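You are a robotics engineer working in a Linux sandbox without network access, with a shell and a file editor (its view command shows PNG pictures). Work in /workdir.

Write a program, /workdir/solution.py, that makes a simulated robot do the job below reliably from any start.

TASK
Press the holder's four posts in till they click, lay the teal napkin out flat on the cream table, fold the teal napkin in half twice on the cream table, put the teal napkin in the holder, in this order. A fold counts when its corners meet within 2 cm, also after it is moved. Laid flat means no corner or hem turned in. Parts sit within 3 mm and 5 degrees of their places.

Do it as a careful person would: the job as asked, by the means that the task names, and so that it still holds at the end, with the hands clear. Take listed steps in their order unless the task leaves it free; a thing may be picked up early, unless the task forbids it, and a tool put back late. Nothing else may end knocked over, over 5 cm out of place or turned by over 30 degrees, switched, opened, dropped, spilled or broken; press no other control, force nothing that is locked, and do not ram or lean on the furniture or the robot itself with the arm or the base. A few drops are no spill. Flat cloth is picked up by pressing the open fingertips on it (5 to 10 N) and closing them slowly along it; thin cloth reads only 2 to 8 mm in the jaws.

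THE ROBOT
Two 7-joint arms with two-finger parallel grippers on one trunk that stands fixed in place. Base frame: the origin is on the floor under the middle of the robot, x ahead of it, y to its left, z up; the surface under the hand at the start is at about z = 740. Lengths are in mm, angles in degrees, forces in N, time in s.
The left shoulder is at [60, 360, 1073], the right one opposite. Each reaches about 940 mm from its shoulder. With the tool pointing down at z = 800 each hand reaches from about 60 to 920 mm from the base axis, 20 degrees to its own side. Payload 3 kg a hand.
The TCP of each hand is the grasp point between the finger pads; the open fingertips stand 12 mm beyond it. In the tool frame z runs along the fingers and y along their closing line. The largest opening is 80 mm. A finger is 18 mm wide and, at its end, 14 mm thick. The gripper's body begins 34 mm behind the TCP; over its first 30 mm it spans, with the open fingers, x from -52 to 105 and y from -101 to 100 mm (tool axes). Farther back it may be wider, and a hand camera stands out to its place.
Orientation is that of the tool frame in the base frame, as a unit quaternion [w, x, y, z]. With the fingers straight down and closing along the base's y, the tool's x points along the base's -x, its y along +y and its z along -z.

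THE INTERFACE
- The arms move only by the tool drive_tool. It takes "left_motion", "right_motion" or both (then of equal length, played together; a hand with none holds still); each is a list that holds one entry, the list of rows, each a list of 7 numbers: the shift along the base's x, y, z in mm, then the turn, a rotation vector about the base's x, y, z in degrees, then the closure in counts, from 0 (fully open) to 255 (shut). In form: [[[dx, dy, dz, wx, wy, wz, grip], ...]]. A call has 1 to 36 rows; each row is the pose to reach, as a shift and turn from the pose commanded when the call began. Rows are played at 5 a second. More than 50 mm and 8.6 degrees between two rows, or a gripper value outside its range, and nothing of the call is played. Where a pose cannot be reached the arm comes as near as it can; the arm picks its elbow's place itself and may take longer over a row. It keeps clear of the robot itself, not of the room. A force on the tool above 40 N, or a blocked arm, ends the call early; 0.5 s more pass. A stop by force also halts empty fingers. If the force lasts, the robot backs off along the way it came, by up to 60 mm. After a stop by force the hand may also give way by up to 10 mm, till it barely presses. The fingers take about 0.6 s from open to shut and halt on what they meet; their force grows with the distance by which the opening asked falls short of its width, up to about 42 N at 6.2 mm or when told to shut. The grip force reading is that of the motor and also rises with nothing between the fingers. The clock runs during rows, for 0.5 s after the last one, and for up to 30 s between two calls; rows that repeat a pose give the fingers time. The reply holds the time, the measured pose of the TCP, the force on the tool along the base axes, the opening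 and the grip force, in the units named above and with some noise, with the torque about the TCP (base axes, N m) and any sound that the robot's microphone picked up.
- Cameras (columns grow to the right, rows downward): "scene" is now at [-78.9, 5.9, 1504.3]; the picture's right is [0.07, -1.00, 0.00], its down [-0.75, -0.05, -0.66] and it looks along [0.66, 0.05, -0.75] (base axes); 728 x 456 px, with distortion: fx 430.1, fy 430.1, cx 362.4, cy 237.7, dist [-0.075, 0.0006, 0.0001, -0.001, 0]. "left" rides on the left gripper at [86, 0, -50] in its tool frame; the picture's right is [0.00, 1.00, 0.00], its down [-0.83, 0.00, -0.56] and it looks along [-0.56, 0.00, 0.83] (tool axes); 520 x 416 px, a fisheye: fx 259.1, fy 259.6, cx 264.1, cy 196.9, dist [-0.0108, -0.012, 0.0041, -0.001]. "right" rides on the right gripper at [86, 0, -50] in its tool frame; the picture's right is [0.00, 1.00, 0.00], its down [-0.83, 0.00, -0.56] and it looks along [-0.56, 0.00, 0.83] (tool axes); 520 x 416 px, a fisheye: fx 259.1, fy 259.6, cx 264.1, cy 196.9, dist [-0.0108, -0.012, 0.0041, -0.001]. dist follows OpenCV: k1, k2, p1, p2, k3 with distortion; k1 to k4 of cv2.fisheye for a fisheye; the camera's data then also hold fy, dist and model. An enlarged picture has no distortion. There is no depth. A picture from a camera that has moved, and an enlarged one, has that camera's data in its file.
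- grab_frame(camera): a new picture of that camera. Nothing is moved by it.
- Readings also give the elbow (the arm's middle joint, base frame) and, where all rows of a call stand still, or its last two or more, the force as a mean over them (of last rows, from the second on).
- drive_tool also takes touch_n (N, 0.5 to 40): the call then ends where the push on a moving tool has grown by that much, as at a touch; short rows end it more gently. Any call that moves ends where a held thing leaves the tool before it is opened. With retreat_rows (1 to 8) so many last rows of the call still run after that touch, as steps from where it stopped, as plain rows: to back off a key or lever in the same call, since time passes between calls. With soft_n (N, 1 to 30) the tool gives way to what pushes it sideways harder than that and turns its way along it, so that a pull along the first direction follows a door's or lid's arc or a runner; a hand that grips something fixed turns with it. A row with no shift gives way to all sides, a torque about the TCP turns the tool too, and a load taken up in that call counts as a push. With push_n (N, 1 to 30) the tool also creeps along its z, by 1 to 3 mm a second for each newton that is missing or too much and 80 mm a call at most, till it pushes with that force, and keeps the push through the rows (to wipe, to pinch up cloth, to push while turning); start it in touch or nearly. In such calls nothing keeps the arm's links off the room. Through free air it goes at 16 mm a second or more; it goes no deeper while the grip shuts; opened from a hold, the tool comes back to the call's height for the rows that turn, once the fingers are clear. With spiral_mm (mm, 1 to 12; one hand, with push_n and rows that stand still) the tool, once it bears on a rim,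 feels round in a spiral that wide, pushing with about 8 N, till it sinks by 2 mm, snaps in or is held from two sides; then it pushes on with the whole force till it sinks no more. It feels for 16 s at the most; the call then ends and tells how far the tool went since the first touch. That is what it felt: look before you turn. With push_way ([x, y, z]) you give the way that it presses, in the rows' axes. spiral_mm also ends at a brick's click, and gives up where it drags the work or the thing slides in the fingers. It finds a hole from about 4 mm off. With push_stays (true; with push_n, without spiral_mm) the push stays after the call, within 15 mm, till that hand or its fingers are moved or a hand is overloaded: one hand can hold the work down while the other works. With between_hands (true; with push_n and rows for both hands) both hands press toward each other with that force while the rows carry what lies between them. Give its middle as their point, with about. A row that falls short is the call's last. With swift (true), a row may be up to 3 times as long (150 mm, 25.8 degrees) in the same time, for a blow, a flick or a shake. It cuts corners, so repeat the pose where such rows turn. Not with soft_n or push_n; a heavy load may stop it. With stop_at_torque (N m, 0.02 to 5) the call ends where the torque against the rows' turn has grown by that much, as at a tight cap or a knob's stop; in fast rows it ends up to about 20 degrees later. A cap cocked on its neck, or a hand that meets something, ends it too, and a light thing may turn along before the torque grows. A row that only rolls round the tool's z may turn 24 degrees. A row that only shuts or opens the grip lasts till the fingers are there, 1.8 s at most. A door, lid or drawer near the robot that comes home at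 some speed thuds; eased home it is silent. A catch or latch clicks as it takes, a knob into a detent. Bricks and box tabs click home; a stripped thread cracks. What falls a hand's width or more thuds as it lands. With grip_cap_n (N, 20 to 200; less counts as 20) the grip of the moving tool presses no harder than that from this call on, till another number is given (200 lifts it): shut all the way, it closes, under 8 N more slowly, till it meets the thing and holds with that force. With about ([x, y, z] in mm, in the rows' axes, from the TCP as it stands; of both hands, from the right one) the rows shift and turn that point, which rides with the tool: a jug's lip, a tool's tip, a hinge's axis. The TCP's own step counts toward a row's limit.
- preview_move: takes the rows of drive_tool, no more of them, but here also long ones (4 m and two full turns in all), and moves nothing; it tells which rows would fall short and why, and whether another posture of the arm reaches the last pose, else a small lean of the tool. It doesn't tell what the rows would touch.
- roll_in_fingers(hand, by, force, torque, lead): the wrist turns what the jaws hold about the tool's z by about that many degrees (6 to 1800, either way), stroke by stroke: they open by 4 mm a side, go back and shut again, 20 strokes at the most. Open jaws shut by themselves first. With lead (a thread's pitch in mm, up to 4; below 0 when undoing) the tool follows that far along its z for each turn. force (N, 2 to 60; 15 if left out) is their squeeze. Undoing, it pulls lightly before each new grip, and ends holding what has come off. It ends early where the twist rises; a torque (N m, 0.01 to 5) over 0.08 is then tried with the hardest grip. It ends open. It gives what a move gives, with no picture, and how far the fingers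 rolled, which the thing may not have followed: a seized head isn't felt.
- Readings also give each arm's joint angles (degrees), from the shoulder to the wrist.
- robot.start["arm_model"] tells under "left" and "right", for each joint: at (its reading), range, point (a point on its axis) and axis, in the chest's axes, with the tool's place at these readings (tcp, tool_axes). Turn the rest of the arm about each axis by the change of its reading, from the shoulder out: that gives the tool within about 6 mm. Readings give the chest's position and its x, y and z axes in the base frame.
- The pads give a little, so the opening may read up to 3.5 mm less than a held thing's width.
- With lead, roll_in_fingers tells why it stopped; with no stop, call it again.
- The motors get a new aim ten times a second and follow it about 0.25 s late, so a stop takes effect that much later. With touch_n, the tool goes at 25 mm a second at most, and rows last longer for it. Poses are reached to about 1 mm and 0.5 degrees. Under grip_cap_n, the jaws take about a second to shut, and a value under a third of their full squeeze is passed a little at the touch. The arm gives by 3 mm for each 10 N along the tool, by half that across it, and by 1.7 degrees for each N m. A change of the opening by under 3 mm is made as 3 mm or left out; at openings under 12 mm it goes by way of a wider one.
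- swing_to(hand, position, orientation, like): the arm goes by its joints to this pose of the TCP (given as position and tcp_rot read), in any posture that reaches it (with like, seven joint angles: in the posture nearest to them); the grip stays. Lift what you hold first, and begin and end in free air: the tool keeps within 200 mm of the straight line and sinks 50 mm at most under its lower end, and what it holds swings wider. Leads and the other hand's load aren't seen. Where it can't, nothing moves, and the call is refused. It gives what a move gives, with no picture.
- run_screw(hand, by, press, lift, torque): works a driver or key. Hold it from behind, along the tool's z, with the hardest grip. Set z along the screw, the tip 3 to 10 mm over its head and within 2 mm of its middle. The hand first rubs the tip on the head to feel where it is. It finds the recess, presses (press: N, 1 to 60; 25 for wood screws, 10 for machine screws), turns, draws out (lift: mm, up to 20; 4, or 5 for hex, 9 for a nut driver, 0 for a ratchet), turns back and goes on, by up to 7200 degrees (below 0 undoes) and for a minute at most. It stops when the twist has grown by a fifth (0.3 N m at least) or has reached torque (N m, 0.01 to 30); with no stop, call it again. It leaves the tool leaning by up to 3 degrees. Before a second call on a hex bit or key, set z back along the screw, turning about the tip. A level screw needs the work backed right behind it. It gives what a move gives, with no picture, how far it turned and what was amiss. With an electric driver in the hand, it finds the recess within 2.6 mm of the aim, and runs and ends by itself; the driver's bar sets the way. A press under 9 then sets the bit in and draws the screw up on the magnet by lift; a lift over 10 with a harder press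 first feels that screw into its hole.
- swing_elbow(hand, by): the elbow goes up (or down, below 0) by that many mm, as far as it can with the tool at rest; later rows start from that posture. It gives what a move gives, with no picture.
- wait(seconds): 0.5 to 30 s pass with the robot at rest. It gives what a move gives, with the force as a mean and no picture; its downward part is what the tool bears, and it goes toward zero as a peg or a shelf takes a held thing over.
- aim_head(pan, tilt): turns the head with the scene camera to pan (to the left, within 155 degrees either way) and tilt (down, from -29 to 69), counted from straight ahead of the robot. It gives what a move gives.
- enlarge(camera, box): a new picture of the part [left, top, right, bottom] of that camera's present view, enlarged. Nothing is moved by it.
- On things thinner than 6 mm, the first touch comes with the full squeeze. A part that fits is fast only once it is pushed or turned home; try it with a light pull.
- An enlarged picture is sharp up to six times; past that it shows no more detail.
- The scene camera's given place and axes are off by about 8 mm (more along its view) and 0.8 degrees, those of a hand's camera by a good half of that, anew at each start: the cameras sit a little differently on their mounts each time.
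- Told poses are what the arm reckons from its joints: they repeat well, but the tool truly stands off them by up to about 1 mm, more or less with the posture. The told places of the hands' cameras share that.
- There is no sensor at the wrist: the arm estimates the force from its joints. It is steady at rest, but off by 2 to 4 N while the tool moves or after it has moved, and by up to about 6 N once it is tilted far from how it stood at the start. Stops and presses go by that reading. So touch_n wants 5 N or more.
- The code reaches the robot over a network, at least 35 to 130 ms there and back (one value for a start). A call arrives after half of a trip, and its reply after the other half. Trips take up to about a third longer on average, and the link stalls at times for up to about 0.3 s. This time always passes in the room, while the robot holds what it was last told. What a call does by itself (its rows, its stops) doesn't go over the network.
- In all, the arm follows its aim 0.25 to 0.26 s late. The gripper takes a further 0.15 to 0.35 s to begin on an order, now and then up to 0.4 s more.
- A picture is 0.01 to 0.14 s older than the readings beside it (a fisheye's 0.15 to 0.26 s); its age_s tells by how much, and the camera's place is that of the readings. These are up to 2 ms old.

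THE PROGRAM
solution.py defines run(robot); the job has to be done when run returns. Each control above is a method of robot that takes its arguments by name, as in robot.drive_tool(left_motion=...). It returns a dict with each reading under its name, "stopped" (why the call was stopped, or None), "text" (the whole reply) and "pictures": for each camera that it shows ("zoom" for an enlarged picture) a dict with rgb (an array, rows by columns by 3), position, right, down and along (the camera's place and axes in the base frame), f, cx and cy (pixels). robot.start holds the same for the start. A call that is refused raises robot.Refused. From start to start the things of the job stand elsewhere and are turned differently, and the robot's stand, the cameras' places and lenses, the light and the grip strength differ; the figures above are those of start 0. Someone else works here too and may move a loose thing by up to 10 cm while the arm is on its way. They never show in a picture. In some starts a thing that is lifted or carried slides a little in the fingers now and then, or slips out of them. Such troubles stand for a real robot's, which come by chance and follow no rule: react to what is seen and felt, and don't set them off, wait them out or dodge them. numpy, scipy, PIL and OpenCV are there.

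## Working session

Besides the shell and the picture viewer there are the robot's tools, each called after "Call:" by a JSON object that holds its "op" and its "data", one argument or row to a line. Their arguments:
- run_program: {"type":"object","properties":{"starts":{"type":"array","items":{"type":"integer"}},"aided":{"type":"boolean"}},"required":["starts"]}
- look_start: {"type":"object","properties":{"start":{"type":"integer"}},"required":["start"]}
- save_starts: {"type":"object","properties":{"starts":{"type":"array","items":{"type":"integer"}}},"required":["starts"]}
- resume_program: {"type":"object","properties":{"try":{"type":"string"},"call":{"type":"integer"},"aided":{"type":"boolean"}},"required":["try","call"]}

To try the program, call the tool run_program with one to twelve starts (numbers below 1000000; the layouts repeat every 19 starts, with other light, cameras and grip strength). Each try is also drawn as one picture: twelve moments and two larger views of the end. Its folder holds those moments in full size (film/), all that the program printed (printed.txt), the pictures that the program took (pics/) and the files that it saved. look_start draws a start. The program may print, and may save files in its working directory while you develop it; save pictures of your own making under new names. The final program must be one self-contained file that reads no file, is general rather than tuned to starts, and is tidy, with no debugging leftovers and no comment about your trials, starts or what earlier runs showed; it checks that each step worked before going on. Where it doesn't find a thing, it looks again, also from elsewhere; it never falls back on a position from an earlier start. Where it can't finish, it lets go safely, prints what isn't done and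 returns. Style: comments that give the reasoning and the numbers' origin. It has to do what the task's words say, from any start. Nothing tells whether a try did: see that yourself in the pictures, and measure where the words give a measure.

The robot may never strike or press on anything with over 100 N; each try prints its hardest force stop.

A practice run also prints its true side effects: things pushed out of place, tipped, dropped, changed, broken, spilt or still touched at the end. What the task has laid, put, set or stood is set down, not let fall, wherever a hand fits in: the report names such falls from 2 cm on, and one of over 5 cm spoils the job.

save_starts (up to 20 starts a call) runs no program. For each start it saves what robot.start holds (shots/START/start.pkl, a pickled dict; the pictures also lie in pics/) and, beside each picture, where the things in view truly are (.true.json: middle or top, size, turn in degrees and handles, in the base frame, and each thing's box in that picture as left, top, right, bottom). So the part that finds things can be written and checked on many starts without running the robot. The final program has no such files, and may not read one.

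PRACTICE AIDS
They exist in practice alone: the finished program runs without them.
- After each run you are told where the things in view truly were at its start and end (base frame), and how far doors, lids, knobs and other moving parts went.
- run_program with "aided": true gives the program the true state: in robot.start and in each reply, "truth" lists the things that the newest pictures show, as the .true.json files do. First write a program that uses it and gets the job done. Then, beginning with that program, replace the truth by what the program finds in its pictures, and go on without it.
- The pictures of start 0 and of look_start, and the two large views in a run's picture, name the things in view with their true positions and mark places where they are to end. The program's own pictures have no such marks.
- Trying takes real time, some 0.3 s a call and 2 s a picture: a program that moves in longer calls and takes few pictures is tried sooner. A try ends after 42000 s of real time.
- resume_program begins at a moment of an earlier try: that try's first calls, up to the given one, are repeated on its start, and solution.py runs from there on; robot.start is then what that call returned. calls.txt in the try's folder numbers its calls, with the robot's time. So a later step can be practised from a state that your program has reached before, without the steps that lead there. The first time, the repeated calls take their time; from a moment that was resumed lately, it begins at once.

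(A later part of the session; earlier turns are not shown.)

```bash
cd /workdir && cat src/e_shape.py src/f_cloth.py
```

```text
# ---- Making out the napkin ----

NAPKIN = 372.0      # its side; pale lines part it into four by four cells
CELL = 84.0         # the teal of a cell
LINE = 9.0          # the pale line on two sides of each cell; so two hems have a pale border and two have none


class Tip:
    """A point of the outline: its place, the way out from it, its opening angle, and how far round it lies."""

    def __init__(self, place, out, opening, along):
        self.place, self.out, self.opening, self.along = place, out, opening, along
        self.true = False   # whether it is one of the napkin's own corners
        self.blunt = False  # whether a close look has shown it to be turned in
    def __repr__(self): return f"{'C' if self.true else 't'}{self.place.astype(int)}"  # DEV


def teal_in(view, cream, grid):
    """Which points of a grid the view shows as teal: over about half of the napkin's own tint."""
    tint = view.sample(grid, tints(view, cream))[..., 0] * seen(view, grid)
    return tint < (min(-0.15, 0.45 * np.median(tint[tint < -0.15])) if np.any(tint < -0.15) else -0.15)


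class Outline:
    """The napkin as one view shows it, taken to lie at one height."""

    def __init__(self, view, cream, table, level=TABLE_Z + 2):
        chart = self.chart = Chart(table, np.array([360.0, 510.0]), 1.5)
        self.view, self.cream, self.level = view, cream, level
        self.teal = teal_in(view, cream, chart.grid(level)) & chart.mask(placed(rectangle(*TABLE_SIZE), table))
        # Closing by 14 mm bridges the pale lines.
        size = 2 * round(7 / chart.step) + 1
        whole = cv2.morphologyEx(self.teal.astype(np.uint8), cv2.MORPH_CLOSE,
                                 cv2.getStructuringElement(cv2.MORPH_ELLIPSE, (size, size)))
        contours = cv2.findContours(whole, cv2.RETR_EXTERNAL, cv2.CHAIN_APPROX_NONE)[0]
        contour = max(contours, key=cv2.contourArea, default=np.zeros((1, 1, 2), np.int32))
        self.area = cv2.contourArea(contour) * chart.step ** 2
        self.found = self.area > CELL ** 2
        if self.found:
            points = ndimage.gaussian_filter1d(chart.places(contour[:, 0]), 1.0, axis=0, mode="wrap")
            way = np.r_[0, np.cumsum(np.linalg.norm(np.roll(points, -1, 0) - points, axis=1))]
            marks = np.arange(0, way[-1], 2.0)
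            self.points = np.transpose([np.interp(marks, way[:-1], column, period=way[-1]) for column in points.T])
            self.mask, self.girth = chart.mask(self.points), way[-1]
            self.middle = chart.places(np.argwhere(self.mask).mean(0)[::-1])
            self.tips = self.find_tips()
            self.mark_corners()
            middle, sides, angle = cv2.minAreaRect(self.points.astype(np.float32))
            self.box = np.array([*middle, wrap(angle + 90 * (sides[0] < sides[1]), 180)])    # along its length
            self.length, self.width = max(sides), min(sides)
            self.fill = self.area / np.prod(sides)

    def find_tips(self):
        """The outline's points, judged over 40 mm to each side."""
        back, ahead = np.roll(self.points, 20, 0) - self.points, np.roll(self.points, -20, 0) - self.points
        back, ahead = (v / np.linalg.norm(v, axis=1, keepdims=True) for v in (back, ahead))
        turn = np.degrees(np.arctan2(ahead[:, 0] * back[:, 1] - ahead[:, 1] * back[:, 0], np.sum(ahead * back, 1)))
        opening = (turn * np.sign(cv2.contourArea(self.points.astype(np.float32), True))) % 360
        sharp = (opening == ndimage.minimum_filter1d(opening, 25, mode="wrap")) & (opening < 150)
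        return [Tip(self.points[i], unit(-back[i] - ahead[i]), opening[i], 2.0 * i) for i in np.flatnonzero(sharp)]

    def mark_corners(self):
        """A true corner is the tip of a whole cell; a fold cuts its cells short."""
        labels, count = ndimage.label(ndimage.binary_erosion(self.teal & self.mask))
        # The sixteenth largest patch as a share of a cell; the erosion takes 0.07 off it.
        self.least_cell = np.sort(np.r_[np.zeros(16), np.bincount(labels.ravel())[1:]])[-16] * (self.chart.step / CELL) ** 2
        for label in range(1, count + 1):
            cell = self.chart.places(np.argwhere(labels == label)[:, ::-1]).astype(np.float32)
            if not 0.55 < len(cell) * (self.chart.step / CELL) ** 2 < 1.25:
                continue
            box = cv2.minAreaRect(cell)
            fill = len(cell) * self.chart.step ** 2 / np.prod(box[1])
            if fill < 0.72 or min(box[1]) < 0.7 * CELL or max(box[1]) > 1.2 * CELL:
                continue
            for tip in self.tips:
                for vertex in cv2.boxPoints(box):
                    out = unit(vertex - box[0])
                    if dist(vertex, tip.place) < 17 and tip.opening < 120 and out @ tip.out > 0.9:
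                        tip.true, tip.out = True, out

    def corners(self):
        """The tips that lie outermost along the four diagonals of its box, each with that diagonal."""
        ways = [heading(self.box[2] + turn) for turn in (45, 135, 225, 315)]
        return [(max(self.tips, key=lambda tip: tip.place @ out), out) for out in ways]

    def depth(self, place):
        """How far inside the outline a place lies."""
        return cv2.pointPolygonTest(self.points.astype(np.float32), (float(place[0]), float(place[1])), True)

    def side(self, angle):
        """The way out from the box's side that faces nearest to that angle, and how far out that side lies."""
        turn = 90 * round((angle - self.box[2]) / 90)
        return heading(self.box[2] + turn), (self.width if turn % 180 else self.length) / 2

    def bordered_way(self, along):
        """Of a direction and its opposite, the one whose hem has the pale border: darker and bluer than the table."""
        image = tints(self.view, self.cream, 0.5)
        own = (self.points - self.box[:2]) @ np.array([along, left_of(along)]).T

        def paleness(sign):
            hem = self.points[(sign * own[:, 0] > np.max(sign * own[:, 0]) - 25)
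                              & (np.abs(own[:, 1]) < np.abs(own[:, 1]).max() - 30)]
            lines = hem[:, None] + sign * np.array([3, 5, 7, 15, 18, 21])[:, None] * along
            t = self.view.sample(np.dstack([lines, np.full(lines.shape[:2], self.level)]), image)
            return np.median(np.sum((t[:, :3] - t[:, 3:])[..., [0, 2]], axis=(1, 2)))

        log("  border", round(paleness(1) / 3, 2), round(paleness(-1) / 3, 2))  # DEV
        return min((1, -1), key=paleness) * along

    def shift_to(self, view, cream, place):
        """How far a closer view puts the cloth round that place from here, and how well the two then agree."""
        patch, wide = Chart(place, 90.0, 1.5), Chart(place, 111.0, 1.5)
        grid = patch.grid(self.level)
        close = (teal_in(view, cream, grid) - 0.5) * seen(view, grid)
        cells = self.chart.cells(wide.grid(0)).astype(np.float32)
        own = cv2.remap(self.teal.astype(np.float32), cells[..., 0], cells[..., 1], cv2.INTER_LINEAR) - 0.5
        _, best, _, cell = cv2.minMaxLoc(cv2.matchTemplate(own, close.astype(np.float32), cv2.TM_CCORR))
        return patch.origin - wide.places(cell), best / max(np.sum(close ** 2), 1.0)


def find_corner(view, cream, place, out):
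    """The cloth's outermost point near a place, pale border included, and its width 6 mm behind that; or None.

    An open corner is 14 to 27 mm wide there, one that is turned in 30 and more.
    """
    steps = np.arange(-70.0, 70.1, 0.5)
    grid = place + steps[:, None, None] * out + steps[:, None] * left_of(out)
    grid = np.dstack([grid, np.full(grid.shape[:2], TABLE_Z + 2)])
    teal, visible = teal_in(view, cream, grid), seen(view, grid)
    tint, gap = view.sample(grid, tints(view, cream))[..., 0], ndimage.distance_transform_edt(~teal) * 0.5
    table = (gap > 16) & (gap < 30) & visible
    if not (teal.any() and table.any()):
        return None
    # The border is bluer than the table by 0.06 and more.
    cloth = ndimage.binary_opening((tint < np.median(tint[table]) - 0.04) & (gap < 14) & visible, iterations=3)
    end = max(np.flatnonzero(cloth.sum(1) > 2), default=0)
    if not 12 <= end < len(steps) - 1:
        return None
    return grid[end - 6][cloth[end - 6]].mean(0)[:2] + 3 * out, cloth[end - 12].sum() * 0.5


def tint_across(view, cream, place, across):
    """The red/green tint on a line of 60 mm through a place on the cloth: (steps along it, tints)."""
    steps = np.arange(-30.0, 30.1, 0.5)
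    grid = place + steps[:, None] * across + np.arange(-8.0, 8.1, 2.0)[:, None, None] * left_of(across)
    grid = np.dstack([grid, np.full(grid.shape[:2], TABLE_Z + 4)])
    return steps, np.median(view.sample(grid, tints(view, cream))[..., 0], axis=0)


def find_line(view, cream, place, across):
    """The middle of the pale line that runs by a place, square to `across`; or None."""
    steps, tint = tint_across(view, cream, place, across)
    teal, peak = np.median(tint), ndimage.uniform_filter1d(tint, 12).argmax()
    pale = ndimage.label(tint > (teal + tint[peak]) / 2)[0]
    line = steps[pale == pale[peak]]
    log("  line", round(teal, 2), round(tint[peak], 2), line.min(), line.max())  # DEV
    if tint[peak] - teal < 0.12 or not 0.4 * LINE < np.ptp(line) < 1.8 * LINE:
        return None
    return place + line.mean() * across


def find_edge(view, cream, place, out):
    """Where the teal ends near a place, going that way out; or None."""
    steps, tint = tint_across(view, cream, place, out)
    teal = steps[tint < min(-0.15, 0.45 * tint.min())]
    return place + teal.max() * out if len(teal) and teal.max() < steps[-1] else None
# ---- Handling cloth ----

PINCH_JAWS = 44.0           # narrower jaws raise no ridge in a cloth this stiff
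PINCH_PUSH = 7.0            # the task gives 5 to 10 N
HOLDING = 0.9               # one layer reads about 1.8 in the jaws, empty ones up to 0.7
TOUCH_Z = TABLE_Z + TIP     # the TCP with the fingertips on the table
OVER_POSTS = 835.0          # the TCP with the fingertips 10 mm over a post
# A brush, as (way out from a corner's tip, fingertips over the table): low to draw out a ruck,
# then higher to turn a standing flap of 16 mm over by its tip, and down on that flap.
BRUSH = ((-52, 4.5), (-26, 4.5), (-12, 9), (6, 9), (6, 1.5))


class Pinch:
    """Where open jaws come down on the cloth, and the angle across which they close, give or take `slack`.

    The hand shifts by `sweep` as they close; at half the jaws' width one finger stands still and the other rakes.
    With no push, they close just over the cloth, round something that stands up from it.
    """

    def __init__(self, place, angle, jaws=PINCH_JAWS, sweep=(0.0, 0.0), slack=0, push=PINCH_PUSH):
        self.place, self.angle, self.jaws, self.slack, self.push = np.array(place), angle, jaws, slack, push
        self.sweep = np.array(sweep)


class Hold:
    """The hands that hold the cloth, moving as one body; its angle is square to the line between them."""

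    def __init__(self, poses):
        places = [pose.p[:2] for pose in poses.values()]
        self.middle, self.gap = np.mean(places, 0), dist(places[0], places[-1])
        self.angle = wrap(angle_of(places[0] - places[-1]) - 90) if len(poses) == 2 else 0.0
        self.yaws = {hand: pose.yaw - self.angle for hand, pose in poses.items()}

    def poses(self, middle, z, angle):
        """The hands' poses there, leaning along that angle as little as their reach allows; or None."""
        ahead = heading(angle)
        for lean in (0, 8, -8, 16, -16, 24, -24, 32, 40, 48, 56):
            poses = {hand: Pose(at(middle + SIDE[hand] * self.gap / 2 * left_of(ahead), z), yaw + angle, lean * ahead)
                     for hand, yaw in self.yaws.items()}
            if all(reaches(hand, pose) for hand, pose in poses.items()):
                return poses
        return None

    def lift_way(self, middle, z, angle):
        """Up by 200 mm at the most, and on in an even turn to that place."""
        low = min(z, TOUCH_Z + 200)
        return [self.poses(self.middle + t * (middle - self.middle), low + t * (z - low),
                           self.angle + t * (angle - self.angle)) for t in np.linspace(0, 1, 5)]


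class Hands:
    """Pinches, carries and lets go of the napkin."""

    def __init__(self, room):
        self.room, self.rig = room, room.rig
        self.pinches = {}

    # -- planning --

    @staticmethod
    def footprint(pose):
        """The outline of the hand's body from above."""
        return cv2.convexHull(np.vstack([pose.p + HAND_BODY @ pose.rot.T, pose.p])[:, :2].astype(np.float32))

    def apart(self, poses):
        """Whether the hands keep 15 mm between them."""
        outlines = [self.footprint(pose) for pose in poses]
        return all(cv2.pointPolygonTest(one, tuple(map(float, p)), True) < -15
                   for one, other in itertools.permutations(outlines, 2)
                   for t in (0, 0.25, 0.5, 0.75) for p in (other + t * (np.roll(other, 1, 0) - other))[:, 0])

    def stances(self, hand, pinch):
        """(cost, pose) of the best ways in which a hand can make that pinch."""
        out = []
        for turn in range(-pinch.slack, pinch.slack + 1, 30):
            for half in range(-2, 3):
                yaw = wrap(pinch.angle, 180) + turn + 180 * half
                poses = (tilted(at(pinch.place, self.room.level_at(pinch.place) + dip(tilt)), yaw, tilt)
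                         for tilt in (0, 12, -15, 22, -28))
                # With the wrist nearly straight the arm misjudges its push, by as much as 60 N.
                pose = next((pose for pose in poses if self.room.clear(hand, pose, pinch.jaws)
                             and (wrist_bend(hand, pose) > 20 or not pinch.push)), None)
                if pose is not None:
                    out.append((0.3 * abs(turn) + abs(pose.tilt) + 0.1 * abs(yaw - bearing(hand, pinch.place)), pose))
        return sorted(out, key=lambda option: option[0])[:7]

    def plan(self, pinches, route):
        """The best poses for {hand: pinch} from which `route` finds the hold a clear way; or None."""
        options = itertools.product(*(self.stances(hand, pinch) for hand, pinch in pinches.items()))
        previews = 0
        for option in sorted(options, key=lambda option: sum(cost for cost, _ in option)):
            poses = {hand: pose for hand, (_, pose) in zip(pinches, option)}
            way = self.apart(poses.values()) and route(Hold(poses))
            if way and all(way) and all(self.room.clear(hand, pose, 0.0) for stop in way for hand, pose in stop.items()):
                above = [{hand: self.rig.pose(hand).blend(pose.at_height(TRAVEL_Z + 30), t) for hand, pose in poses.items()}
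                         for t in (0.5, 1)]
                if self.rig.can_follow(above + [poses] + way):
                    return poses
                previews += 1
                if previews == 3:
                    break
        return None

    # -- moving --

    def holds(self, hand):
        return self.rig.width(hand) > HOLDING

    def poses(self, hands=None):
        return {hand: self.rig.pose(hand) for hand in hands or self.pinches}

    def shift(self, by, hands=None, **options):
        return self.rig.go({hand: pose.moved(by) for hand, pose in self.poses(hands).items()}, **options)

    def hover(self, pinches, poses):
        """Takes the open hands to over their poses; False if they didn't get there."""
        self.pinches = pinches
        jaws = max(pinch.jaws for pinch in pinches.values())
        self.rig.follow({h: [pose.at_height(TRAVEL_Z + 30), pose.at_height(TRAVEL_Z)] for h, pose in poses.items()},
                        speed=225, opening=jaws, rest=1)
        for hand in poses:
            self.room.mind_elbow(hand)
        return all(dist(self.rig.pose(h).p, pose.at_height(TRAVEL_Z).p) < 8 for h, pose in poses.items())

    def descend(self, poses, jaws=None):
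        """Comes down to those poses; from a post's height on by touch, since things may have been moved."""
        self.rig.go({h: pose.at_height(max(min(self.rig.pose(h).p[2], OVER_POSTS), pose.p[2] + 20)) for h, pose in poses.items()},
                    speed=150, opening=jaws)
        self.rig.go(poses, speed=40, touch_n=12)

    def press(self, force, hands):
        """Lets the hands creep down till they push with that force."""
        for _ in range(5):
            self.rig.play({h: [(None, self.rig.opening[h])] * 5 for h in hands}, push_n=force, push_way=STRAIGHT_DOWN)
            if min(self.rig.force(hand)[2] for hand in hands) > 0.7 * force:
                break

    def work_jaws(self, opening, shifts, rows, **options):
        """Takes the jaws evenly to an opening while each hand of {hand: shift} shifts level."""
        steps = np.r_[np.linspace(0, 1, rows + 1)[1:], 1, 1]
        self.rig.play({h: [(pose.moved(at(t * shifts[h], 0)), (1 - t) * self.rig.opening[h] + t * opening) for t in steps]
                       for h, pose in self.poses(shifts).items()}, **options)

    def pinch(self, poses, jaws=None):
        """From above, presses the fingers on the cloth, closes them and lifts a little; True if all hold."""
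        push = max(pinch.push for pinch in self.pinches.values())
        self.descend({h: pose.moved((10 if push else 7) * UP) for h, pose in poses.items()}, jaws)
        if push:
            self.press(push, poses)
        off = [(self.rig.pose(h).p - poses[h].p) for h in poses]; f = [self.rig.force(h)[2] for h in poses]  # DEV
        self.work_jaws(0.0, {h: self.pinches[h].sweep for h in poses}, 8,
                       **(dict(push_n=push, push_way=STRAIGHT_DOWN) if push else {}))
        self.shift(15 * UP, poses, speed=60)
        log("  pinch", *poses.values(), "off", *off, "F", np.array(f), "w", [self.rig.width(h) for h in poses], "t", self.rig.now["time_s"])  # DEV
        return all(map(self.holds, poses))

    def carry(self, way, speed, rest=1):
        """Takes the hands through a list of {hand: pose}; True if they get to its end and still hold.

        A call ends early where a hand loses its hold or an elbow has to dodge, so it goes on from there.
        """
        way = list(filter(None, way))
        for _ in range(4):
            way = [self.poses()] + way
            reply = self.rig.follow({h: [poses[h] for poses in way[1:]] for h in self.pinches}, speed, rest=rest)
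            now = self.poses()
            if all(dist(now[h].p, way[-1][h].p) < 8 for h in now):
                return all(map(self.holds, now))
            log("  short", now, [l for l in reply["text"].splitlines() if "out of reach" in l])  # DEV
            if "blocked" in str(reply["stopped"]):
                self.rig.raise_elbow("left")
            elif max(np.linalg.norm(self.rig.force(hand)) for hand in now) > 25:
                break
            detours = [sum(dist(a[h].p, now[h].p) + dist(now[h].p, b[h].p) - dist(a[h].p, b[h].p) for h in now)
                       for a, b in zip(way, way[1:])]
            way = way[int(np.argmin(detours)) + 1:]
        return False

    def draw_taut(self, most, ease):
        """Parts the hands slowly till the cloth pulls, and eases off, or till they are `most` apart."""
        hold = Hold(self.poses())

        def part(by, **options):
            way = at(left_of(heading(hold.angle)) * by / 2, 0)
            return self.rig.go({h: pose.moved(SIDE[h] * way) for h, pose in self.poses().items()}, **options)

        if len(self.pinches) == 2 and hold.gap < most and part(most - hold.gap, speed=14, touch_n=6)["stopped"]:
            f = [self.rig.force(h)[1] for h in HANDS]  # DEV
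            part(-ease, speed=40)
            log("  taut", round(hold.gap), round(Hold(self.poses()).gap), np.array(f), np.array([self.rig.force(h)[1] for h in HANDS]))  # DEV

    def set_down(self):
        """Where a carry has ended early, takes the cloth down to the middle of the lane."""
        if any(self.holds(h) and pose.p[2] > self.room.level_at(pose.p) + TIP + 40 for h, pose in self.poses().items()):
            hold = Hold(self.poses())
            log("  set down", self.poses())  # DEV
            high = max(TRAVEL_Z, *(pose.p[2] for pose in self.poses().values()))
            spot = np.array([self.room.table[0] - 20, self.room.lane])
            self.carry([hold.poses(hold.middle, high, hold.angle), hold.poses(spot - [60, 0], high, hold.angle / 2),
                        hold.poses(spot, OVER_POSTS, 0)], 120)
            if all(pose.p[2] < OVER_POSTS + 10 for pose in self.poses().values()):
                self.descend({h: pose.at_height(TOUCH_Z + 14) for h, pose in self.poses().items()})

    def let_go(self, shifts=None):
        """Opens the jaws and rises."""
        self.set_down()
        self.work_jaws(max(pinch.jaws for pinch in self.pinches.values()),
                       shifts or {h: -pinch.sweep for h, pinch in self.pinches.items()}, 6)
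        self.shift(40 * UP, speed=80)
        self.rig.go({h: pose.at_height(max(pose.p[2], TRAVEL_Z + 55)) for h, pose in self.poses().items()})

    def heap_aside(self, outline, avoid):
        """Lifts the napkin by a pinch near its middle, but off the places to avoid, and heaps it on open table."""
        spot = self.room.open_spot(130.0)

        def route(hold):
            return [hold.poses(place, TOUCH_Z + z, 0) for place, z in
                    ((hold.middle, 150), (hold.middle, 350), (spot - [50, 0], 350), (spot, 150), (spot + [40, 0], 25))]

        places = [place for place in Chart(outline.middle, 120.0, 20.0).grid(0)[..., :2].reshape(-1, 2)
                  if outline.depth(place) > 20 and all(dist(place, other) > 45 for other in avoid)]
        for place, hand in itertools.product(sorted(places, key=lambda place: dist(place, outline.middle)), HANDS):
            pinches = {hand: Pinch(place, 0, 56.0, slack=90)}
            poses = self.plan(pinches, route)
            if poses:
                if self.hover(pinches, poses) and self.pinch(poses):
                    self.carry(route(Hold(self.poses())), 120)
                return self.let_go()

    def stroke(self, place, out):
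        """(hand, poses) of a brush outward over a corner, begun with the camera over that corner; or None."""
        strokes = []
        for hand, tilt, turn in itertools.product(HANDS, (0, 12, -15, -28), range(-180, 181, 30)):
            way = [tilted(at(place + step * out, TABLE_Z + dip(tilt) + gap), bearing(hand, place) + turn, tilt)
                   for step, gap in BRUSH]
            if all(self.room.clear(hand, pose, 0.0) for pose in (way[0], way[-1])) and reaches(hand, way[0].at_height(TRAVEL_Z + 55)):
                cost = abs(tilt) + 15 * heading(way[0].yaw) @ out + 0.05 * abs(turn) - 10 * SIDE[hand] * out[1]
                strokes.append((cost, hand, way))
        return min(strokes, key=lambda stroke: stroke[0])[1:] if strokes else None

    def brush(self, hand, way):
        """Makes that stroke with shut fingers, and rests on the corner, since a crease gives slowly."""
        self.descend({hand: way[0]}, 0.0)
        self.rig.follow({hand: way[1:]}, speed=25, rest=8, touch_n=12)
        self.shift(25 * UP, [hand], speed=80)
```

```bash
cd /workdir && cat src/g_napkin.py src/h_main.py src/zdev.py src/build.py
```

```text
# ---- Steps 2 to 4: the napkin ----

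WIDEST_HOLD = 340.0     # two corners of a hem are held about 310 apart
FOLD_HANG = 170.0       # how deep a half hangs under the fingertips, less what is in the jaws
TEAL_AREA = (NAPKIN - LINE) ** 2
POINTED = 28.5          # between the bluntness of an open corner and that of one turned in
NEAT, PASSABLE, ASKEW = 12.0, 17.0, 50.0
NEAREST_X = 310.0       # the hands fold up no closer to the trunk


class Napkin:
    """Lays the napkin flat, folds it twice and puts it in the holder."""

    def __init__(self, room):
        self.room, self.rig, self.hands = room, room.rig, Hands(room)
        self.near = room.table[0] - TABLE_SIZE[0] / 2
        self.laid = None    # where the hands last let go, and the way they were going
        self.rim = 0.0      # how much of the pale line shows along the last crease
        self.chance = np.random.default_rng(0)

    def clear_lane(self):
        """Slides the holder to the table's right edge; the work is done between it and the block."""
        room = self.room
        room.slide_holder(np.array([np.clip(room.holder[0], self.near + 150, 660),
                                    room.table[1] - TABLE_SIZE[1] / 2 + 142, 90 * round(room.holder[2] / 90)]), 15.0, 8.0)
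        room.refind_block()
        right = placed(rectangle(HOLDER_SIDE, HOLDER_SIDE), room.holder)[:, 1].max()
        left = placed(rectangle(*BLOCK_SIZE), room.block)[:, 1].min()
        room.lane = min(right + 280, max((right + left) / 2, left - 225))
        log("lane", round(self.room.lane), "near", round(self.near), "between", round(right), round(left)); dump_state(room)  # DEV

    def see(self, tag="", level=TABLE_Z + 2):
        """The napkin's outline from the head, which turns if it has to search."""
        room = self.room
        room.park()
        for aim in HEAD_AIMS:
            view, cream = room.look_from(aim), room.cream["scene"]
            rough = Outline(view, cream, room.table, level)
            if rough.found:
                low, high = rough.points.min(0) - 60, rough.points.max(0) + 60
                view = self.rig.enlarge(view, [(x, y, level) for x in (low[0], high[0]) for y in (low[1], high[1])])
                outline = Outline(view, cream, room.table, level)
                if outline.found:
                    keep(room, tag, view); log("SEE", tag, outline.box.round(), round(outline.length), round(outline.width), "fill", round(outline.fill, 3), "cell", round(outline.least_cell, 2), "area", round(outline.area / 1000), "C", sum(t.true for t in outline.tips), told(self.rig), "t", round(self.rig.now["time_s"]))  # DEV
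                    return outline
        raise Trouble("the napkin is not to be seen")

    def sight(self, outline, pinches, poses):
        """Hovers and returns each hand's (view, shift of the cloth from the outline); None if that fails."""
        if not self.hands.hover(pinches, poses):
            log("  hover failed", self.hands.poses())  # DEV
            return None
        sights = {}
        for hand, pinch in pinches.items():
            view = self.room.look(hand)
            shift, agreement = outline.shift_to(view, self.room.cream[hand], pinch.place)
            keep(self.room, "hover", view, hand); log("  shift", hand, shift, round(agreement, 2))  # DEV
            if agreement < 0.5:     # it has been moved; cloth that is in its place scores 0.8 and more
                return None
            sights[hand] = view, shift
        # Closer than 150 mm the arms dodge each other, and the left one meets the wall: so the hands keep their gap.
        hold = Hold(poses)
        if 0 < hold.gap < 175:
            line = left_of(heading(hold.angle))
            mean = np.mean([shift @ line for _, shift in sights.values()])
            sights = {hand: (view, shift + (mean - shift @ line) * line) for hand, (view, shift) in sights.items()}
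        return sights

    def lay_way(self, hold, end, angle, length, hang, way=1):
        """The way that lifts a cloth of that length, which hangs `hang` deep, and lays it down behind the hands.

        They stop at `end`. Where the reach allows, the hem first touches on a slope of 1 in 3, so it trails and
        cannot tuck under; from then on the hands go ahead faster than they sink, which draws the cloth straight.
        """
        ahead = way * heading(angle)
        for lead in (125, 90, 60, 35, 10):
            start = end - (length + lead) * ahead
            if start[0] > NEAREST_X and hold.poses(start, TOUCH_Z + hang + 35, angle):
                break
        marks = ((length + lead, hang + 5), (length - 25, hang - 50), (55, 32), (22, 9), (0, 8))
        return (hold.lift_way(start, TOUCH_Z + hang + 35, angle),
                [hold.poses(end - back * ahead, TOUCH_Z + z, angle) for back, z in marks])

    # -- laying it flat --

    def open_corner(self, place, out):
        """Brushes out the corner near that place; returns where it is, and whether it then ends in a point."""
        room, found = self.room, None
        for brushed in (False, True):
            stroke = self.hands.stroke(place, out)
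            if stroke is None:
                break
            hand, way = stroke
            room.park([OTHER[hand]])
            room.travel(hand, way[0].at_height(TRAVEL_Z), rest=1)
            view = room.look(hand)
            found = find_corner(view, room.cream[hand], place, out)
            keep(room, "corner", view, hand); log("  corner", hand, place.astype(int), found and (found[0].astype(int), found[1]), corner_truth(self.rig, view, place))  # DEV
            if found is None:
                break
            way, place = [pose.moved(at(found[0] - place, 0)) for pose in way], found[0]
            if not brushed and all(room.clear(hand, pose, 0.0) for pose in way):
                room.travel(hand, way[0].at_height(TRAVEL_Z))
                self.hands.brush(hand, way)
        return place, found is not None and found[1] < POINTED

    def trailed(self, place):
        """How far behind the hands a place lay when they last let go."""
        return 0.0 if self.laid is None else (self.laid[0] - place) @ self.laid[1]

    def lay_flat(self):
        """Takes the napkin up and lays it down till it lies flat, and returns its outline."""
        tucks, by_hem = 0, False
        for _ in range(20):
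            outline = self.see("s0")
            if outline.area > 0.72 * TEAL_AREA and outline.fill > 0.83:
                # Corners that were held by their tips may have turned under; a brush would set that crease.
                every = by_hem or outline.least_cell > 0.78 and outline.area > 0.96 * TEAL_AREA
                corners = [self.open_corner(tip.place, out) for tip, out in sorted(outline.corners(), key=lambda c: c[1][1])
                           if tip.opening < 135 and (every or self.trailed(tip.place) > 190)]
                blunt = [place for place, pointed in corners if not pointed]
                outline = self.see("s0b")
                # A hem turned in leaves its cells under 0.7; ridges left by the fingers take them to 0.72 at worst.
                if (len(corners) == 4 and not blunt and outline.least_cell > 0.7 and outline.fill > 0.935
                        and outline.area > 0.955 * TEAL_AREA):
                    log('FLAT')  # DEV
                    return outline
                for tip in outline.tips:
                    tip.blunt = any(dist(tip.place, place) < 45 for place in blunt)
                tucks += outline.area > 0.85 * TEAL_AREA and any(self.trailed(place) > 190 for place in blunt)
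                log(" blunt", [b.astype(int) for b in blunt], "tucks", tucks)  # DEV
            for _, pinches, angle, way in self.moves(outline):
                by_hem = any(next(iter(pinches.values())).sweep)
                # A corner that stays turned in after hanging free is creased under; face down, it can be brushed open.
                flip = tucks >= (1 if by_hem else 3)
                if self.spread(outline, pinches, angle, -way if flip else way):
                    log(" flipped" * flip)  # DEV
                    tucks, by_hem = (0, False) if flip else (tucks, by_hem)
                    break
            else:
                raise Trouble("no part of the napkin can be reached")
        raise Trouble("the napkin would not lie flat")

    def tip_worth(self, tip):
        """How likely a tip is one of the napkin's corners; they hang lowest, so they trail when it is laid down."""
        if tip.blunt:
            return 0.0
        return ((3.0 if tip.true else np.interp(tip.opening, (60, 100, 140), (1.6, 1.0, 0.2)))
                + np.interp(self.trailed(tip.place), (70, 220), (0, 2)))

    def pair_worth(self, outline, a, b):
        """How likely two tips are the ends of one hem; from those the napkin hangs flat."""
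        span, line = dist(a.place, b.place), unit(b.place - a.place)
        worth = self.tip_worth(a) + self.tip_worth(b) + np.interp(span, (150, 340, 390, 430), (0, 1.5, 1.5, -3))
        # Between opposite corners the outline is much longer than a hem.
        worth += np.interp(abs(wrap(a.along - b.along, outline.girth)), (400, 480), (0, -5))
        # A true corner's hems run off at 135 degrees to its way out.
        return worth + sum(np.interp(tip.out @ way, (-0.96, -0.86, -0.5, -0.2), (-2, 1.5, 1.5, 0))
                           for tip, way in ((a, line), (b, -line)) if tip.true)

    def tip_pinch(self, tip):
        """A blunt tip may be a corner that is turned in; the pinch keeps behind that, or it would set the crease."""
        depth = 48 if tip.blunt else 28 if tip.true else np.interp(tip.opening, (100, 115), (28, 48))
        return Pinch(tip.place - depth * tip.out, angle_of(tip.out) + 90, slack=60)

    def hem_pinches(self, left, right, inward):
        """Each hand rakes its corner along the hem, so that nothing is left beyond the fingers to turn over."""
        along = unit(left.place - right.place)
        return {hand: Pinch(tip.place - SIDE[hand] * (PINCH_JAWS / 2 + 3) * along + 4 * inward,
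                            angle_of(inward), sweep=-SIDE[hand] * along * PINCH_JAWS / 2)
                for hand, tip in (("left", left), ("right", right))}

    def moves(self, outline):
        """(worth, pinches, angle, way) of the ways to take the napkin up and lay it down more open.

        An edge is drawn the way it faces, so the cloth doesn't turn over in the fingers.
        """
        moves = []
        for left, right in itertools.permutations(outline.tips, 2):
            span, angle = dist(left.place, right.place), wrap(angle_of(left.place - right.place) - 90)
            pinches = {"left": self.tip_pinch(left), "right": self.tip_pinch(right)}
            # The arms need more room when one hand is behind the other, and most with the right one ahead.
            if dist(*(pinch.place for pinch in pinches.values())) < np.interp(angle, (-60, -30, 35, 60), (260, 165, 165, 210)):
                continue
            if -60 < angle < 100:
                worth = self.pair_worth(outline, left, right) - abs(angle) / 50
                way = 1 if ((left.place + right.place) / 2 - outline.middle) @ heading(angle) > 0 else -1
                moves.append((worth, pinches, 0, way))
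                if (300 < span < 385 and outline.area > 0.63 * TEAL_AREA
                        and all(tip.opening < 122 and not tip.blunt for tip in (left, right))):
                    moves.append((worth + 3, self.hem_pinches(left, right, -way * heading(angle)), 0, way))
        for tip, hand, angle in itertools.product(outline.tips, HANDS, (-35, -15)):
            moves.append((self.tip_worth(tip) - 1.5 - angle / 70, {hand: self.tip_pinch(tip)}, angle, 1))
        # Some chance keeps a move that achieved nothing from coming again and again.
        return sorted(moves, key=lambda move: -move[0] - 0.6 * self.chance.random())

    def spread(self, outline, pinches, angle, way):
        """Takes the napkin up by those pinches, draws it taut and lays it down; False if no way is found."""
        hands = self.hands
        size = (350.0, 320.0) if len(pinches) == 2 else (450.0, 420.0)
        end = np.array([max(780, self.near + 400) if way > 0 else max(400, self.near + 20), self.room.lane])
        end[1] += 200 * heading(angle)[1]

        def route(hold):
            lift = self.lay_way(hold, end, angle, *size, way)[0]
            hold.gap = hold.gap and max(hold.gap, 290.0 if any(pinches["left"].sweep) else WIDEST_HOLD)
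            return lift + self.lay_way(hold, end, angle, *size, way)[1]

        poses = hands.plan(pinches, route)
        if poses is None:
            return False
        log(" move", "hem" if any(next(iter(pinches.values())).sweep) else "tips", way, {h: p.place.astype(int) for h, p in pinches.items()})  # DEV
        sights = self.sight(outline, pinches, poses)
        if sights is None:
            return True
        poses = {hand: pose.moved(at(sights[hand][1], 0)) for hand, pose in poses.items()}
        hands.pinch(poses)
        for hand, pose in poses.items():
            deeper = pose.moved(at(12 * unit(outline.middle - pose.p[:2]), 0))
            if not hands.holds(hand) and self.room.clear(hand, deeper, 56.0):
                hands.pinch({hand: deeper}, 56.0)
        if all(map(hands.holds, poses)):
            if hands.carry(route(Hold(hands.poses()))[:5], 200):
                hands.draw_taut(WIDEST_HOLD, 8.0)
            log("  hang", round(Hold(hands.poses()).gap), [self.rig.width(h) for h in poses], told(self.rig))  # DEV
            hands.carry(self.lay_way(Hold(hands.poses()), end, angle, *size, way)[1], 150)
            self.laid = end, way * heading(angle)
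        hands.let_go()
        return True

    # -- folding --

    def fold(self, outline, across, insets, jaws, middle, angle):
        """Halves the napkin: both hands pinch the crease and lift it, so the halves hang together, and lay it down.

        `across` is about the direction square to the crease. The folded cloth comes to lie round `middle`,
        with the crease toward `angle`. False if nothing was moved.
        """
        hands = self.hands
        ahead = outline.side(across)[0]
        along, reach = outline.side(across + 90)

        def route(hold):
            return sum(self.lay_way(hold, middle + 73 * heading(angle), angle, NAPKIN / 2 - 5, FOLD_HANG), [])

        for inset in insets:
            pinches = {hand: Pinch(outline.box[:2] + SIDE[hand] * (reach - inset[hand]) * along, angle_of(along), jaws, push=9)
                       for hand in HANDS}
            poses = hands.plan(pinches, route)
            if poses and (inset is insets[-1] or not any(pose.tilt for pose in poses.values())):
                break
        sights = poses and self.sight(outline, pinches, poses)
        if not sights:
            log("  no fold", poses)  # DEV
            return False
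        # The napkin's middle runs along one edge of its middle line: the edge toward the bordered hem.
        offset = LINE / 2 * outline.bordered_way(ahead)
        for hand, (view, shift) in sights.items():
            place = pinches[hand].place + shift
            line = find_line(view, self.room.cream[hand], place - SIDE[hand] * 10 * along, ahead)
            place = place + offset + (0 if line is None else (line - place) @ ahead * ahead)
            poses[hand] = poses[hand].moved(at(place - pinches[hand].place, 0))
        self.rim = 6.0 if offset @ heading(Hold(poses).angle) > 0 else 0.0
        log("  centring", centring(self.rig, poses, ahead, offset))  # DEV
        hands.pinch(poses)
        self.lay_folded(route, jaws, angle, 110)
        return True

    def lay_folded(self, route, jaws, angle, speed):
        """Lifts the pinched crease and lays the cloth down along a route."""
        hands = self.hands
        if all(map(hands.holds, HANDS)):
            way = route(Hold(hands.poses()))
            hands.carry(way[:5], 120, rest=4)
            for h in HANDS: keep(self.room, "hang", self.rig.look(h), h)  # DEV
            log("  hang", [self.rig.width(h) for h in HANDS], told(self.rig))  # DEV
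            hands.carry(way[5:], speed)
        # The trailing fingers stand still as the jaws open, so the crease falls forward.
        hands.let_go(dict.fromkeys(HANDS, jaws / 2 * heading(angle)))

    def fold_first(self, outline):
        """Lays the strip aslant: the hands can't stand behind each other as close as the second fold needs."""
        insets = [{"left": 18, "right": right} for right in (18, 32, 46, 60)]
        return self.fold(outline, 0, insets, 60.0, np.array([max(575, self.near + 215), self.room.lane - 20]), -50)

    def fold_second(self, outline):
        """Wider jaws, for the lower layer's ridge rises less than the upper one's."""
        inset = dict.fromkeys(HANDS, outline.width / 2 - 78)
        return self.fold(outline, outline.box[2], [inset], 72.0, np.array([575.0, 165.0]), 0)

    def strip_misfit(self, outline):
        """About how far the corners are from meeting: each half sticks out by half of it."""
        return max(abs(outline.length - 367), 2 * abs(outline.width - 187), 400 * (0.955 - outline.fill))

    def square_misfit(self, outline):
        return max(2 * abs(outline.length - 190), 2 * abs(outline.width - 183), 400 * (0.955 - outline.fill))

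    def lay_strip_again(self, outline):
        self.lay_again(outline, np.array([max(575, self.near + 215), self.room.lane - 20]), -50, 160)

    def lay_square_again(self, outline):
        self.lay_again(outline, np.array([575.0, 165.0]), 0, 75)

    # -- into the holder --

    def fetch_holder(self):
        """Slides the holder to where both hands reach it, to the right of the folded napkin."""
        room = self.room
        room.slide_holder(np.array([np.clip(room.holder[0], self.near + 150, 590), -140.0, 90 * round(room.holder[2] / 90)]))

    def take_crease(self, outline, facing, spacing, route, angle, speed):
        """Takes the folded napkin up by its crease, which stands up aslant, and lays it down along a route."""
        hands = self.hands
        out, reach = outline.side(facing)
        for jaws, depth, sweep, push in ((34.0, 9, 5, 0), (44.0, 7, 22, PINCH_PUSH)):
            log("  crease", jaws, depth, sweep, push, "rim", self.rim)  # DEV
            inward = (depth - self.rim) * -out
            pinches = {hand: Pinch(outline.box[:2] + reach * out + inward + SIDE[hand] * spacing * left_of(out),
                                   angle_of(out) + 90, jaws, -sweep * out, push=push) for hand in HANDS}
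            poses = hands.plan(pinches, route)
            sights = poses and self.sight(outline, pinches, poses)
            if not sights:
                log("  no crease", poses)  # DEV
                return False
            for hand, (view, shift) in sights.items():
                guess = pinches[hand].place - inward + shift
                edge = find_edge(view, self.room.cream[hand], guess, out)
                log("  edge", guess, edge)  # DEV
                poses[hand] = poses[hand].moved(at((guess if edge is None else edge) + inward - pinches[hand].place, 0))
            held = hands.pinch(poses)
            for h in HANDS: keep(self.room, "crease", self.rig.look(h), h)  # DEV
            self.lay_folded(route, jaws, angle, speed)
            if held:
                break
        return True

    def lay_again(self, outline, middle, angle, spacing):
        def route(hold):
            return sum(self.lay_way(hold, middle + 80 * heading(angle), angle, NAPKIN / 2 - 5, FOLD_HANG + 5), [])

        return self.take_crease(outline, angle, spacing, route, angle, 110)

    def load(self, outline):
        """Lays the napkin down between the posts; its hems come down just behind the nearest one."""
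        holder = self.room.holder
        angle = wrap(holder[2], 90)
        hang = FOLD_HANG
        marks = ((-95, hang + 70), (-102, hang + 5), (-55, hang - 15), (0, 112), (60, 38), (85, 14))

        def route(hold):
            lay = [hold.poses(holder[:2] + s * heading(angle), HOLDER_Z + TIP + z, angle) for s, z in marks]
            lift = hold.lift_way(holder[:2] + marks[0][0] * heading(angle), HOLDER_Z + TIP + marks[0][1], angle)
            return [hold.poses(hold.middle, HOLDER_Z + TIP + marks[0][1], hold.angle)] + [
                poses and {h: pose.at_height(HOLDER_Z + TIP + marks[0][1]) for h, pose in poses.items()} for poses in lift[1:]] + lay[1:]

        return self.take_crease(outline, 0, 76, route, angle, 70)

    def is_loaded(self, outline):
        own = (outline.points - self.room.holder[:2]) @ np.array([heading(self.room.holder[2]), heading(self.room.holder[2] + 90)]).T
        return np.abs(own).max() < 125 and outline.length < 205 and outline.width > 145 and outline.fill > 0.88

    def halve(self, outline, fold, lay_again, misfit):
        """Makes a fold and checks it; returns the folded napkin's outline, or None if it has come out wrong."""
        area = outline.area
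        for _ in range(3):
            fold(outline)
            outline = self.see(fold.__name__)
            if outline.area < 0.92 * area:     # else the crease has not been got hold of
                break
        for _ in range(2):
            log(" misfit", round(misfit(outline)))  # DEV
            if not NEAT < misfit(outline) < ASKEW:
                break
            lay_again(outline)
            outline = self.see("again")
        log(" misfit", round(misfit(outline)))  # DEV
        return outline if misfit(outline) < PASSABLE else None

    def put_in_holder(self):
        """True once the folded napkin is seen to lie between the posts."""
        for _ in range(3):
            self.fetch_holder()
            outline = self.see("fetched")
            if self.square_misfit(outline) > ASKEW:
                break
            self.load(outline)
            if self.is_loaded(self.see("loaded", HOLDER_Z + 6)):
                return True
        return False

    def run(self):
        """Where a step has failed its check, it all begins again with laying the napkin flat."""
        for _ in range(5):
            self.clear_lane()
            outline = self.halve(self.lay_flat(), self.fold_first, self.lay_strip_again, self.strip_misfit)
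            outline = outline and self.halve(outline, self.fold_second, self.lay_square_again, self.square_misfit)
            if outline and self.put_in_holder():
                return
        raise Trouble("the napkin is not folded and in the holder")
# ---- The job ----

def run(robot):
    room = Room(robot)
    left_to_do = ["posts pressed in", "napkin laid flat, folded twice and put in the holder"]
    try:
        if not (room.survey() or room.survey()):
            raise Trouble("the holder's holes could not be made out")
        Posts(room).run()
        left_to_do.pop(0)
        log("posts done", room.rig.now["time_s"])  # DEV
        Napkin(room).run()
        left_to_do.pop(0)
    except Trouble as trouble:
        print(f"Not done: {'; '.join(left_to_do)} ({trouble}).")
    if room.home is not None:
        room.slide_holder(room.home)
    room.park()
    Napkin(room).see("end", HOLDER_Z + 6)  # DEV
SAVED=[]
def nap(rig):
    t=rig.now.get('truth') or []; t=t['things'] if isinstance(t,dict) else t
    return next((x for x in t if x['name']=='teal napkin'),None)
def corners(rig):
    n=nap(rig); return None if n is None else np.array(n['own_corners'])
def keep(room,tag,v,camera='scene'):
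    SAVED.append(dict(tag=tag,camera=camera,picture=v.picture,mount=room.rig.mount[camera],cream=room.cream[camera],truth=nap(room.rig),table=room.table,holder=room.holder,block=room.block))
    pickle.dump(SAVED,open('seen.pkl','wb'))
def dump_state(room):
    pickle.dump(dict(mount=room.rig.mount,cream=room.cream,table=room.table,holder=room.holder,block=room.block,home=room.home,lane=room.lane,seated=room.seated),open('state.pkl','wb'))
def restore(room):
    import base64
    s=pickle.loads(base64.b64decode(STATE)); room.rig.mount.update(s.pop('mount')); room.__dict__.update(s); dump_state(room)
def told(rig):
    n=nap(rig)
    if n is None: return ''
    C=np.array(n['own_corners']); d=lambda i,j: round(dist(C[i],C[j]))
    return f"| open {n['lies_open']} top {n['top_z']:.0f} hems {d(0,1)} {d(1,2)} {d(2,3)} {d(3,0)} diag {d(0,2)} {d(1,3)} z {C[:,2].astype(int)}"
def centring(rig,poses,ahead,offset):
    C=corners(rig)
    if C is None: return ''
    C=C[:,:2]; s=C@ahead; lo,hi=C[s<s.mean()],C[s>=s.mean()]; a=left_of(ahead); out=[]
    for h,p in poses.items():
        f=lambda S: np.interp(p.p[:2]@a,*zip(*sorted((c@a,c@ahead) for c in S))) if np.ptp(S@a)>100 else (S@ahead).mean()
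        out.append(round(float(p.p[:2]@ahead-(f(lo)+f(hi))/2),1))
    return out,'border ok' if (C[0]-C.mean(0))@offset>0 else 'BORDER WRONG'
HOLDERS=np.array([[604, -82], [653, -169], [452, -187], [489, -148], [570, -197], [602, -277], [557, -118], [490, -12], [662, -166], [627, -216], [660, -147], [669, -214], [530, -87], [694, -195], [519, -75], [468, -175], [546, -122], [789, -148], [729, -228]])
def K(room): return int(np.argmin(np.linalg.norm(HOLDERS-room.home[:2],axis=1)))
def corner_truth(rig,view,place):
    C=corners(rig)
    if C is None: return ''
    k=int(np.argmin(np.linalg.norm(C[:,:2]-place,axis=1))); out=unit(C[k,:2]-C[:,:2].mean(0))
    return f"c{k} out {(C[k,:2]-place)@out:.0f} z {C[k,2]-740:.0f}"
import sys,glob,re
# usage: build.py main_file [final]
parts=sorted(glob.glob('/workdir/src/[a-y]_*.py'))+[f'/workdir/src/{sys.argv[1]}']
final='final' in sys.argv
if not final: parts.insert(-1,'/workdir/src/zdev.py')
out=[]
for p in parts:
    t=open(p).read()
    if final:
        t=re.sub(r'(?ms)^[ ]*# DEV<\n.*?^[ ]*# DEV>\n','',t)
        t=''.join(l for l in t.splitlines(True) if '# DEV' not in l)
    out.append(t.strip('\n')+'\n')
st=[a[6:] for a in sys.argv if a.startswith('state=')]
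if st:
    import base64; out.append('STATE=%r\n'%base64.b64encode(open(f'/workdir/runs/{st[0]}/state.pkl','rb').read()))
src='\n\n'.join(out)
src=re.sub(r'\n{4,}','\n\n\n',src)
compile(src,'solution.py','exec')
open('/workdir/solution.py','w').write(src)
print(len(src.splitlines()),'lines')
```

```bash
cd /workdir && sed -n 255,290p src/b_vision.py; sed -n 1,40p src/c_room.py; grep -n "def fold\b\|def fold_first\|def lay_way\|def lay_folded\|def pinch\|def fold_second" runs/033_start9/solution.py; cat runs/033_start9/log.txt | cut -c1-260
```

```text
def find_beech_bar(view, cream, table, known):
    """The pose of the post-sized patch of beech outside the known things (sets of points), or None."""
    chart = Chart(table, np.array([345.0, 495.0]), 2.0)
    grid = chart.grid(TABLE_Z + 12)
    score = np.clip(yellowness(view.sample(grid, tints(view, cream))) / 0.1 - 0.3, 0, 1)
    score *= seen(view, grid) & chart.mask(placed(rectangle(TABLE_SIZE[0] - 24, TABLE_SIZE[1] - 30), table))
    for points in known:
        shade = view.eye + (points - view.eye) * (grid[0, 0, 2] - view.eye[2]) / (points[:, 2:] - view.eye[2])
        hull = cv2.convexHull(shade[:, :2].astype(np.float32))[:, 0]
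        score[ndimage.binary_dilation(chart.mask(hull), iterations=4)] = 0
    pose, share = best_rectangle(chart, score, (60.0, 12.0), np.arange(0.0, 180.0, 7.5), 12.0)
    log("   bar", pose, round(share, 2))  # DEV
    return pose if share > 0.3 else None


def beech_map(view, cream):
    """How like beech each pixel is, 0 to 1. Shadows on the table are tinted too, but darker for it."""
    t = tints(view, cream)
    return np.clip((t[..., 0] + 0.5 * t[..., 1] + 0.22 * np.minimum(t[..., 2], 0)) / 0.2, 0, 1) * (t[..., 0] < 0.42)


def find_block(view, cream, table, holder):
    chart = Chart(table, np.array([360.0, 510.0]), 2.5)
    grid = chart.grid(BLOCK_Z - 6)
    free = chart.mask(placed(rectangle(TABLE_SIZE[0] - 8, TABLE_SIZE[1] - 8), table)) & seen(view, grid)
    free &= ~chart.mask(placed(rectangle(HOLDER_SIDE + 24, HOLDER_SIDE + 24), holder))
    score = view.sample(grid, beech_map(view, cream)) * free
    pose, share = best_rectangle(chart, score, BLOCK_SIZE, np.arange(-90.0, 90.0, 3.0), 14.0)
    return pose if share > 0.35 else None


def refine_block(view, cream, pose):
    """The block's pose from its outline in a close view, or None if the outline isn't there."""
    pose, counts = fit_box(view, beech_map(view, cream), pose, BLOCK_SIZE, BLOCK_Z, (12.0, 5.0, 3.0), 1.2)
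    log("   block", pose, counts)  # DEV
    return pose if counts.sum() >= 35 and counts[1] + counts[3] >= 3 else None
# ---- The work place ----

PARK = {"left": Pose([430.0, 380.0, 1250.0]), "right": Pose([430.0, -330.0, 1250.0])}  # out of the head's view
PARK_JOINTS = (0, -33, 0, 124, 0, 89, 0)
HEAD_AIMS = ((8, 44), (20, 52), (-8, 52), (8, 36))     # the first takes in the whole table
TRAVEL_Z = 890.0    # a carried post's foot then clears the other posts and the crumpled napkin (about 830)
POST_JAWS = 32.0    # leaves 9 mm a side round a post
HOLDER_GRIP_Z = 792.0   # the TCP at a seated post: the hand's body is then 13 mm over the others
# The hand's body with its camera, and the wrist above it (tool axes), from the robot's description.
HAND_BODY = np.array([[x, y, z] for x, y in ((-40, -101), (-40, 101), (40, 101), (110, 25), (110, -25), (40, -101))
                      for z in (-34, -100)] + [[-55, 0, -200], [55, 0, -200], [0, 55, -200], [0, -55, -200]], float)
HAND_BOXES = [((-40, -101, -100), (40, 101, -34)), ((-52, -30, -100), (110, 30, -34))]    # the same as two boxes


class Room:
    """What is known of the table and the rigid things on it, and safe ways round them."""

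    def __init__(self, robot):
        self.rig = Rig(robot)
        self.cream = {}
        self.table = self.holder = self.block = None
        self.seated = set()     # the holder's holes that have their posts
        self.in_block = []      # the block's seats that may hold a post
        self.lane = 0.0         # the y along which the napkin is worked
        self.home = None        # where the holder stood before it was slid anywhere

    # -- moving --

    def wall_gap(self, pose):
        """How far the hand stays inside the table's left, far and right edges, where walls and counter stand."""
        body = pose.p + HAND_BODY @ pose.rot.T
        u = heading(self.table[2])
        own = (body[:, :2] - self.table[:2]) @ np.array([u, left_of(u)]).T
        return min(TABLE_SIZE[0] / 2 - own[:, 0].max(), TABLE_SIZE[1] / 2 - np.abs(own[:, 1]).max())

    def leeway(self, pose, jaws):
        """How far hand and fingers stay from the standing posts and from the holder's and the block's rims.

        These all rise from the table, so where a pose is clear, the way straight down to it is clear too.
        """
1489:    def pinch(self, poses):
1570:    def lay_way(self, hold, end, angle, length, way=1):
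1620:    def fold_first(self, outline):
1631:    def fold_second(self, outline):
      stop: stopped in row 2 (right hand): the held thing left the tool; the commanded pose is now the measured one {'left': <[580.6 235.7 765. ] yaw -90 lean [0.  0.2]>, 'right': <[579.6 -64.9 765. ] yaw 90 lean [-0.3  0.2]>}
  pinch <[580.9 235.5 752. ] yaw -90 lean [-0. -0.]> <[578.8 -65.  752. ] yaw 90 lean [0. 0.]> z [753.8 753.8] F [6.6 7.9] w [2.0, 1.8] t 802.6
 hang side [ 174.4 -189.  -193.3  170.9] z [774. 777. 775. 777.] [2.0, 1.8]
SEE fold1 (array([573.7,  72.8,  44. ]), 376, 196, np.float64(0.938), [C[643 254], C[383  10], C[ 512 -113], C[764 130]]) [([[641, 273, 745], [378, 15, 744], [375, 12, 743], [642, 270, 742]], 0.51, 753.0)] t 824.4
  pinch <[520.1 131.  752. ] yaw -46 lean [ 0. -0.]> <[620.2  27.5 752. ] yaw 134 lean [-0.  0.]> z [754.2 754.1] F [10.6 11.6] w [2.0, 2.5] t 841.1
 hang side [ 70.  82.   1. -24.] z [778. 777. 741. 741.] [2.0, 2.5]
SEE fold2 (array([600.9, 122.8, -85.3]), 223, 221, np.float64(0.802), [C[693 236], t[512 217], t[495 121], t[521  52], t[572  13], t[709  66]]) [([[521, 223, 741], [505, 228, 744], [481, 131, 752], [499, 104, 741]], 0.29, 770.0)] t 862.9
```

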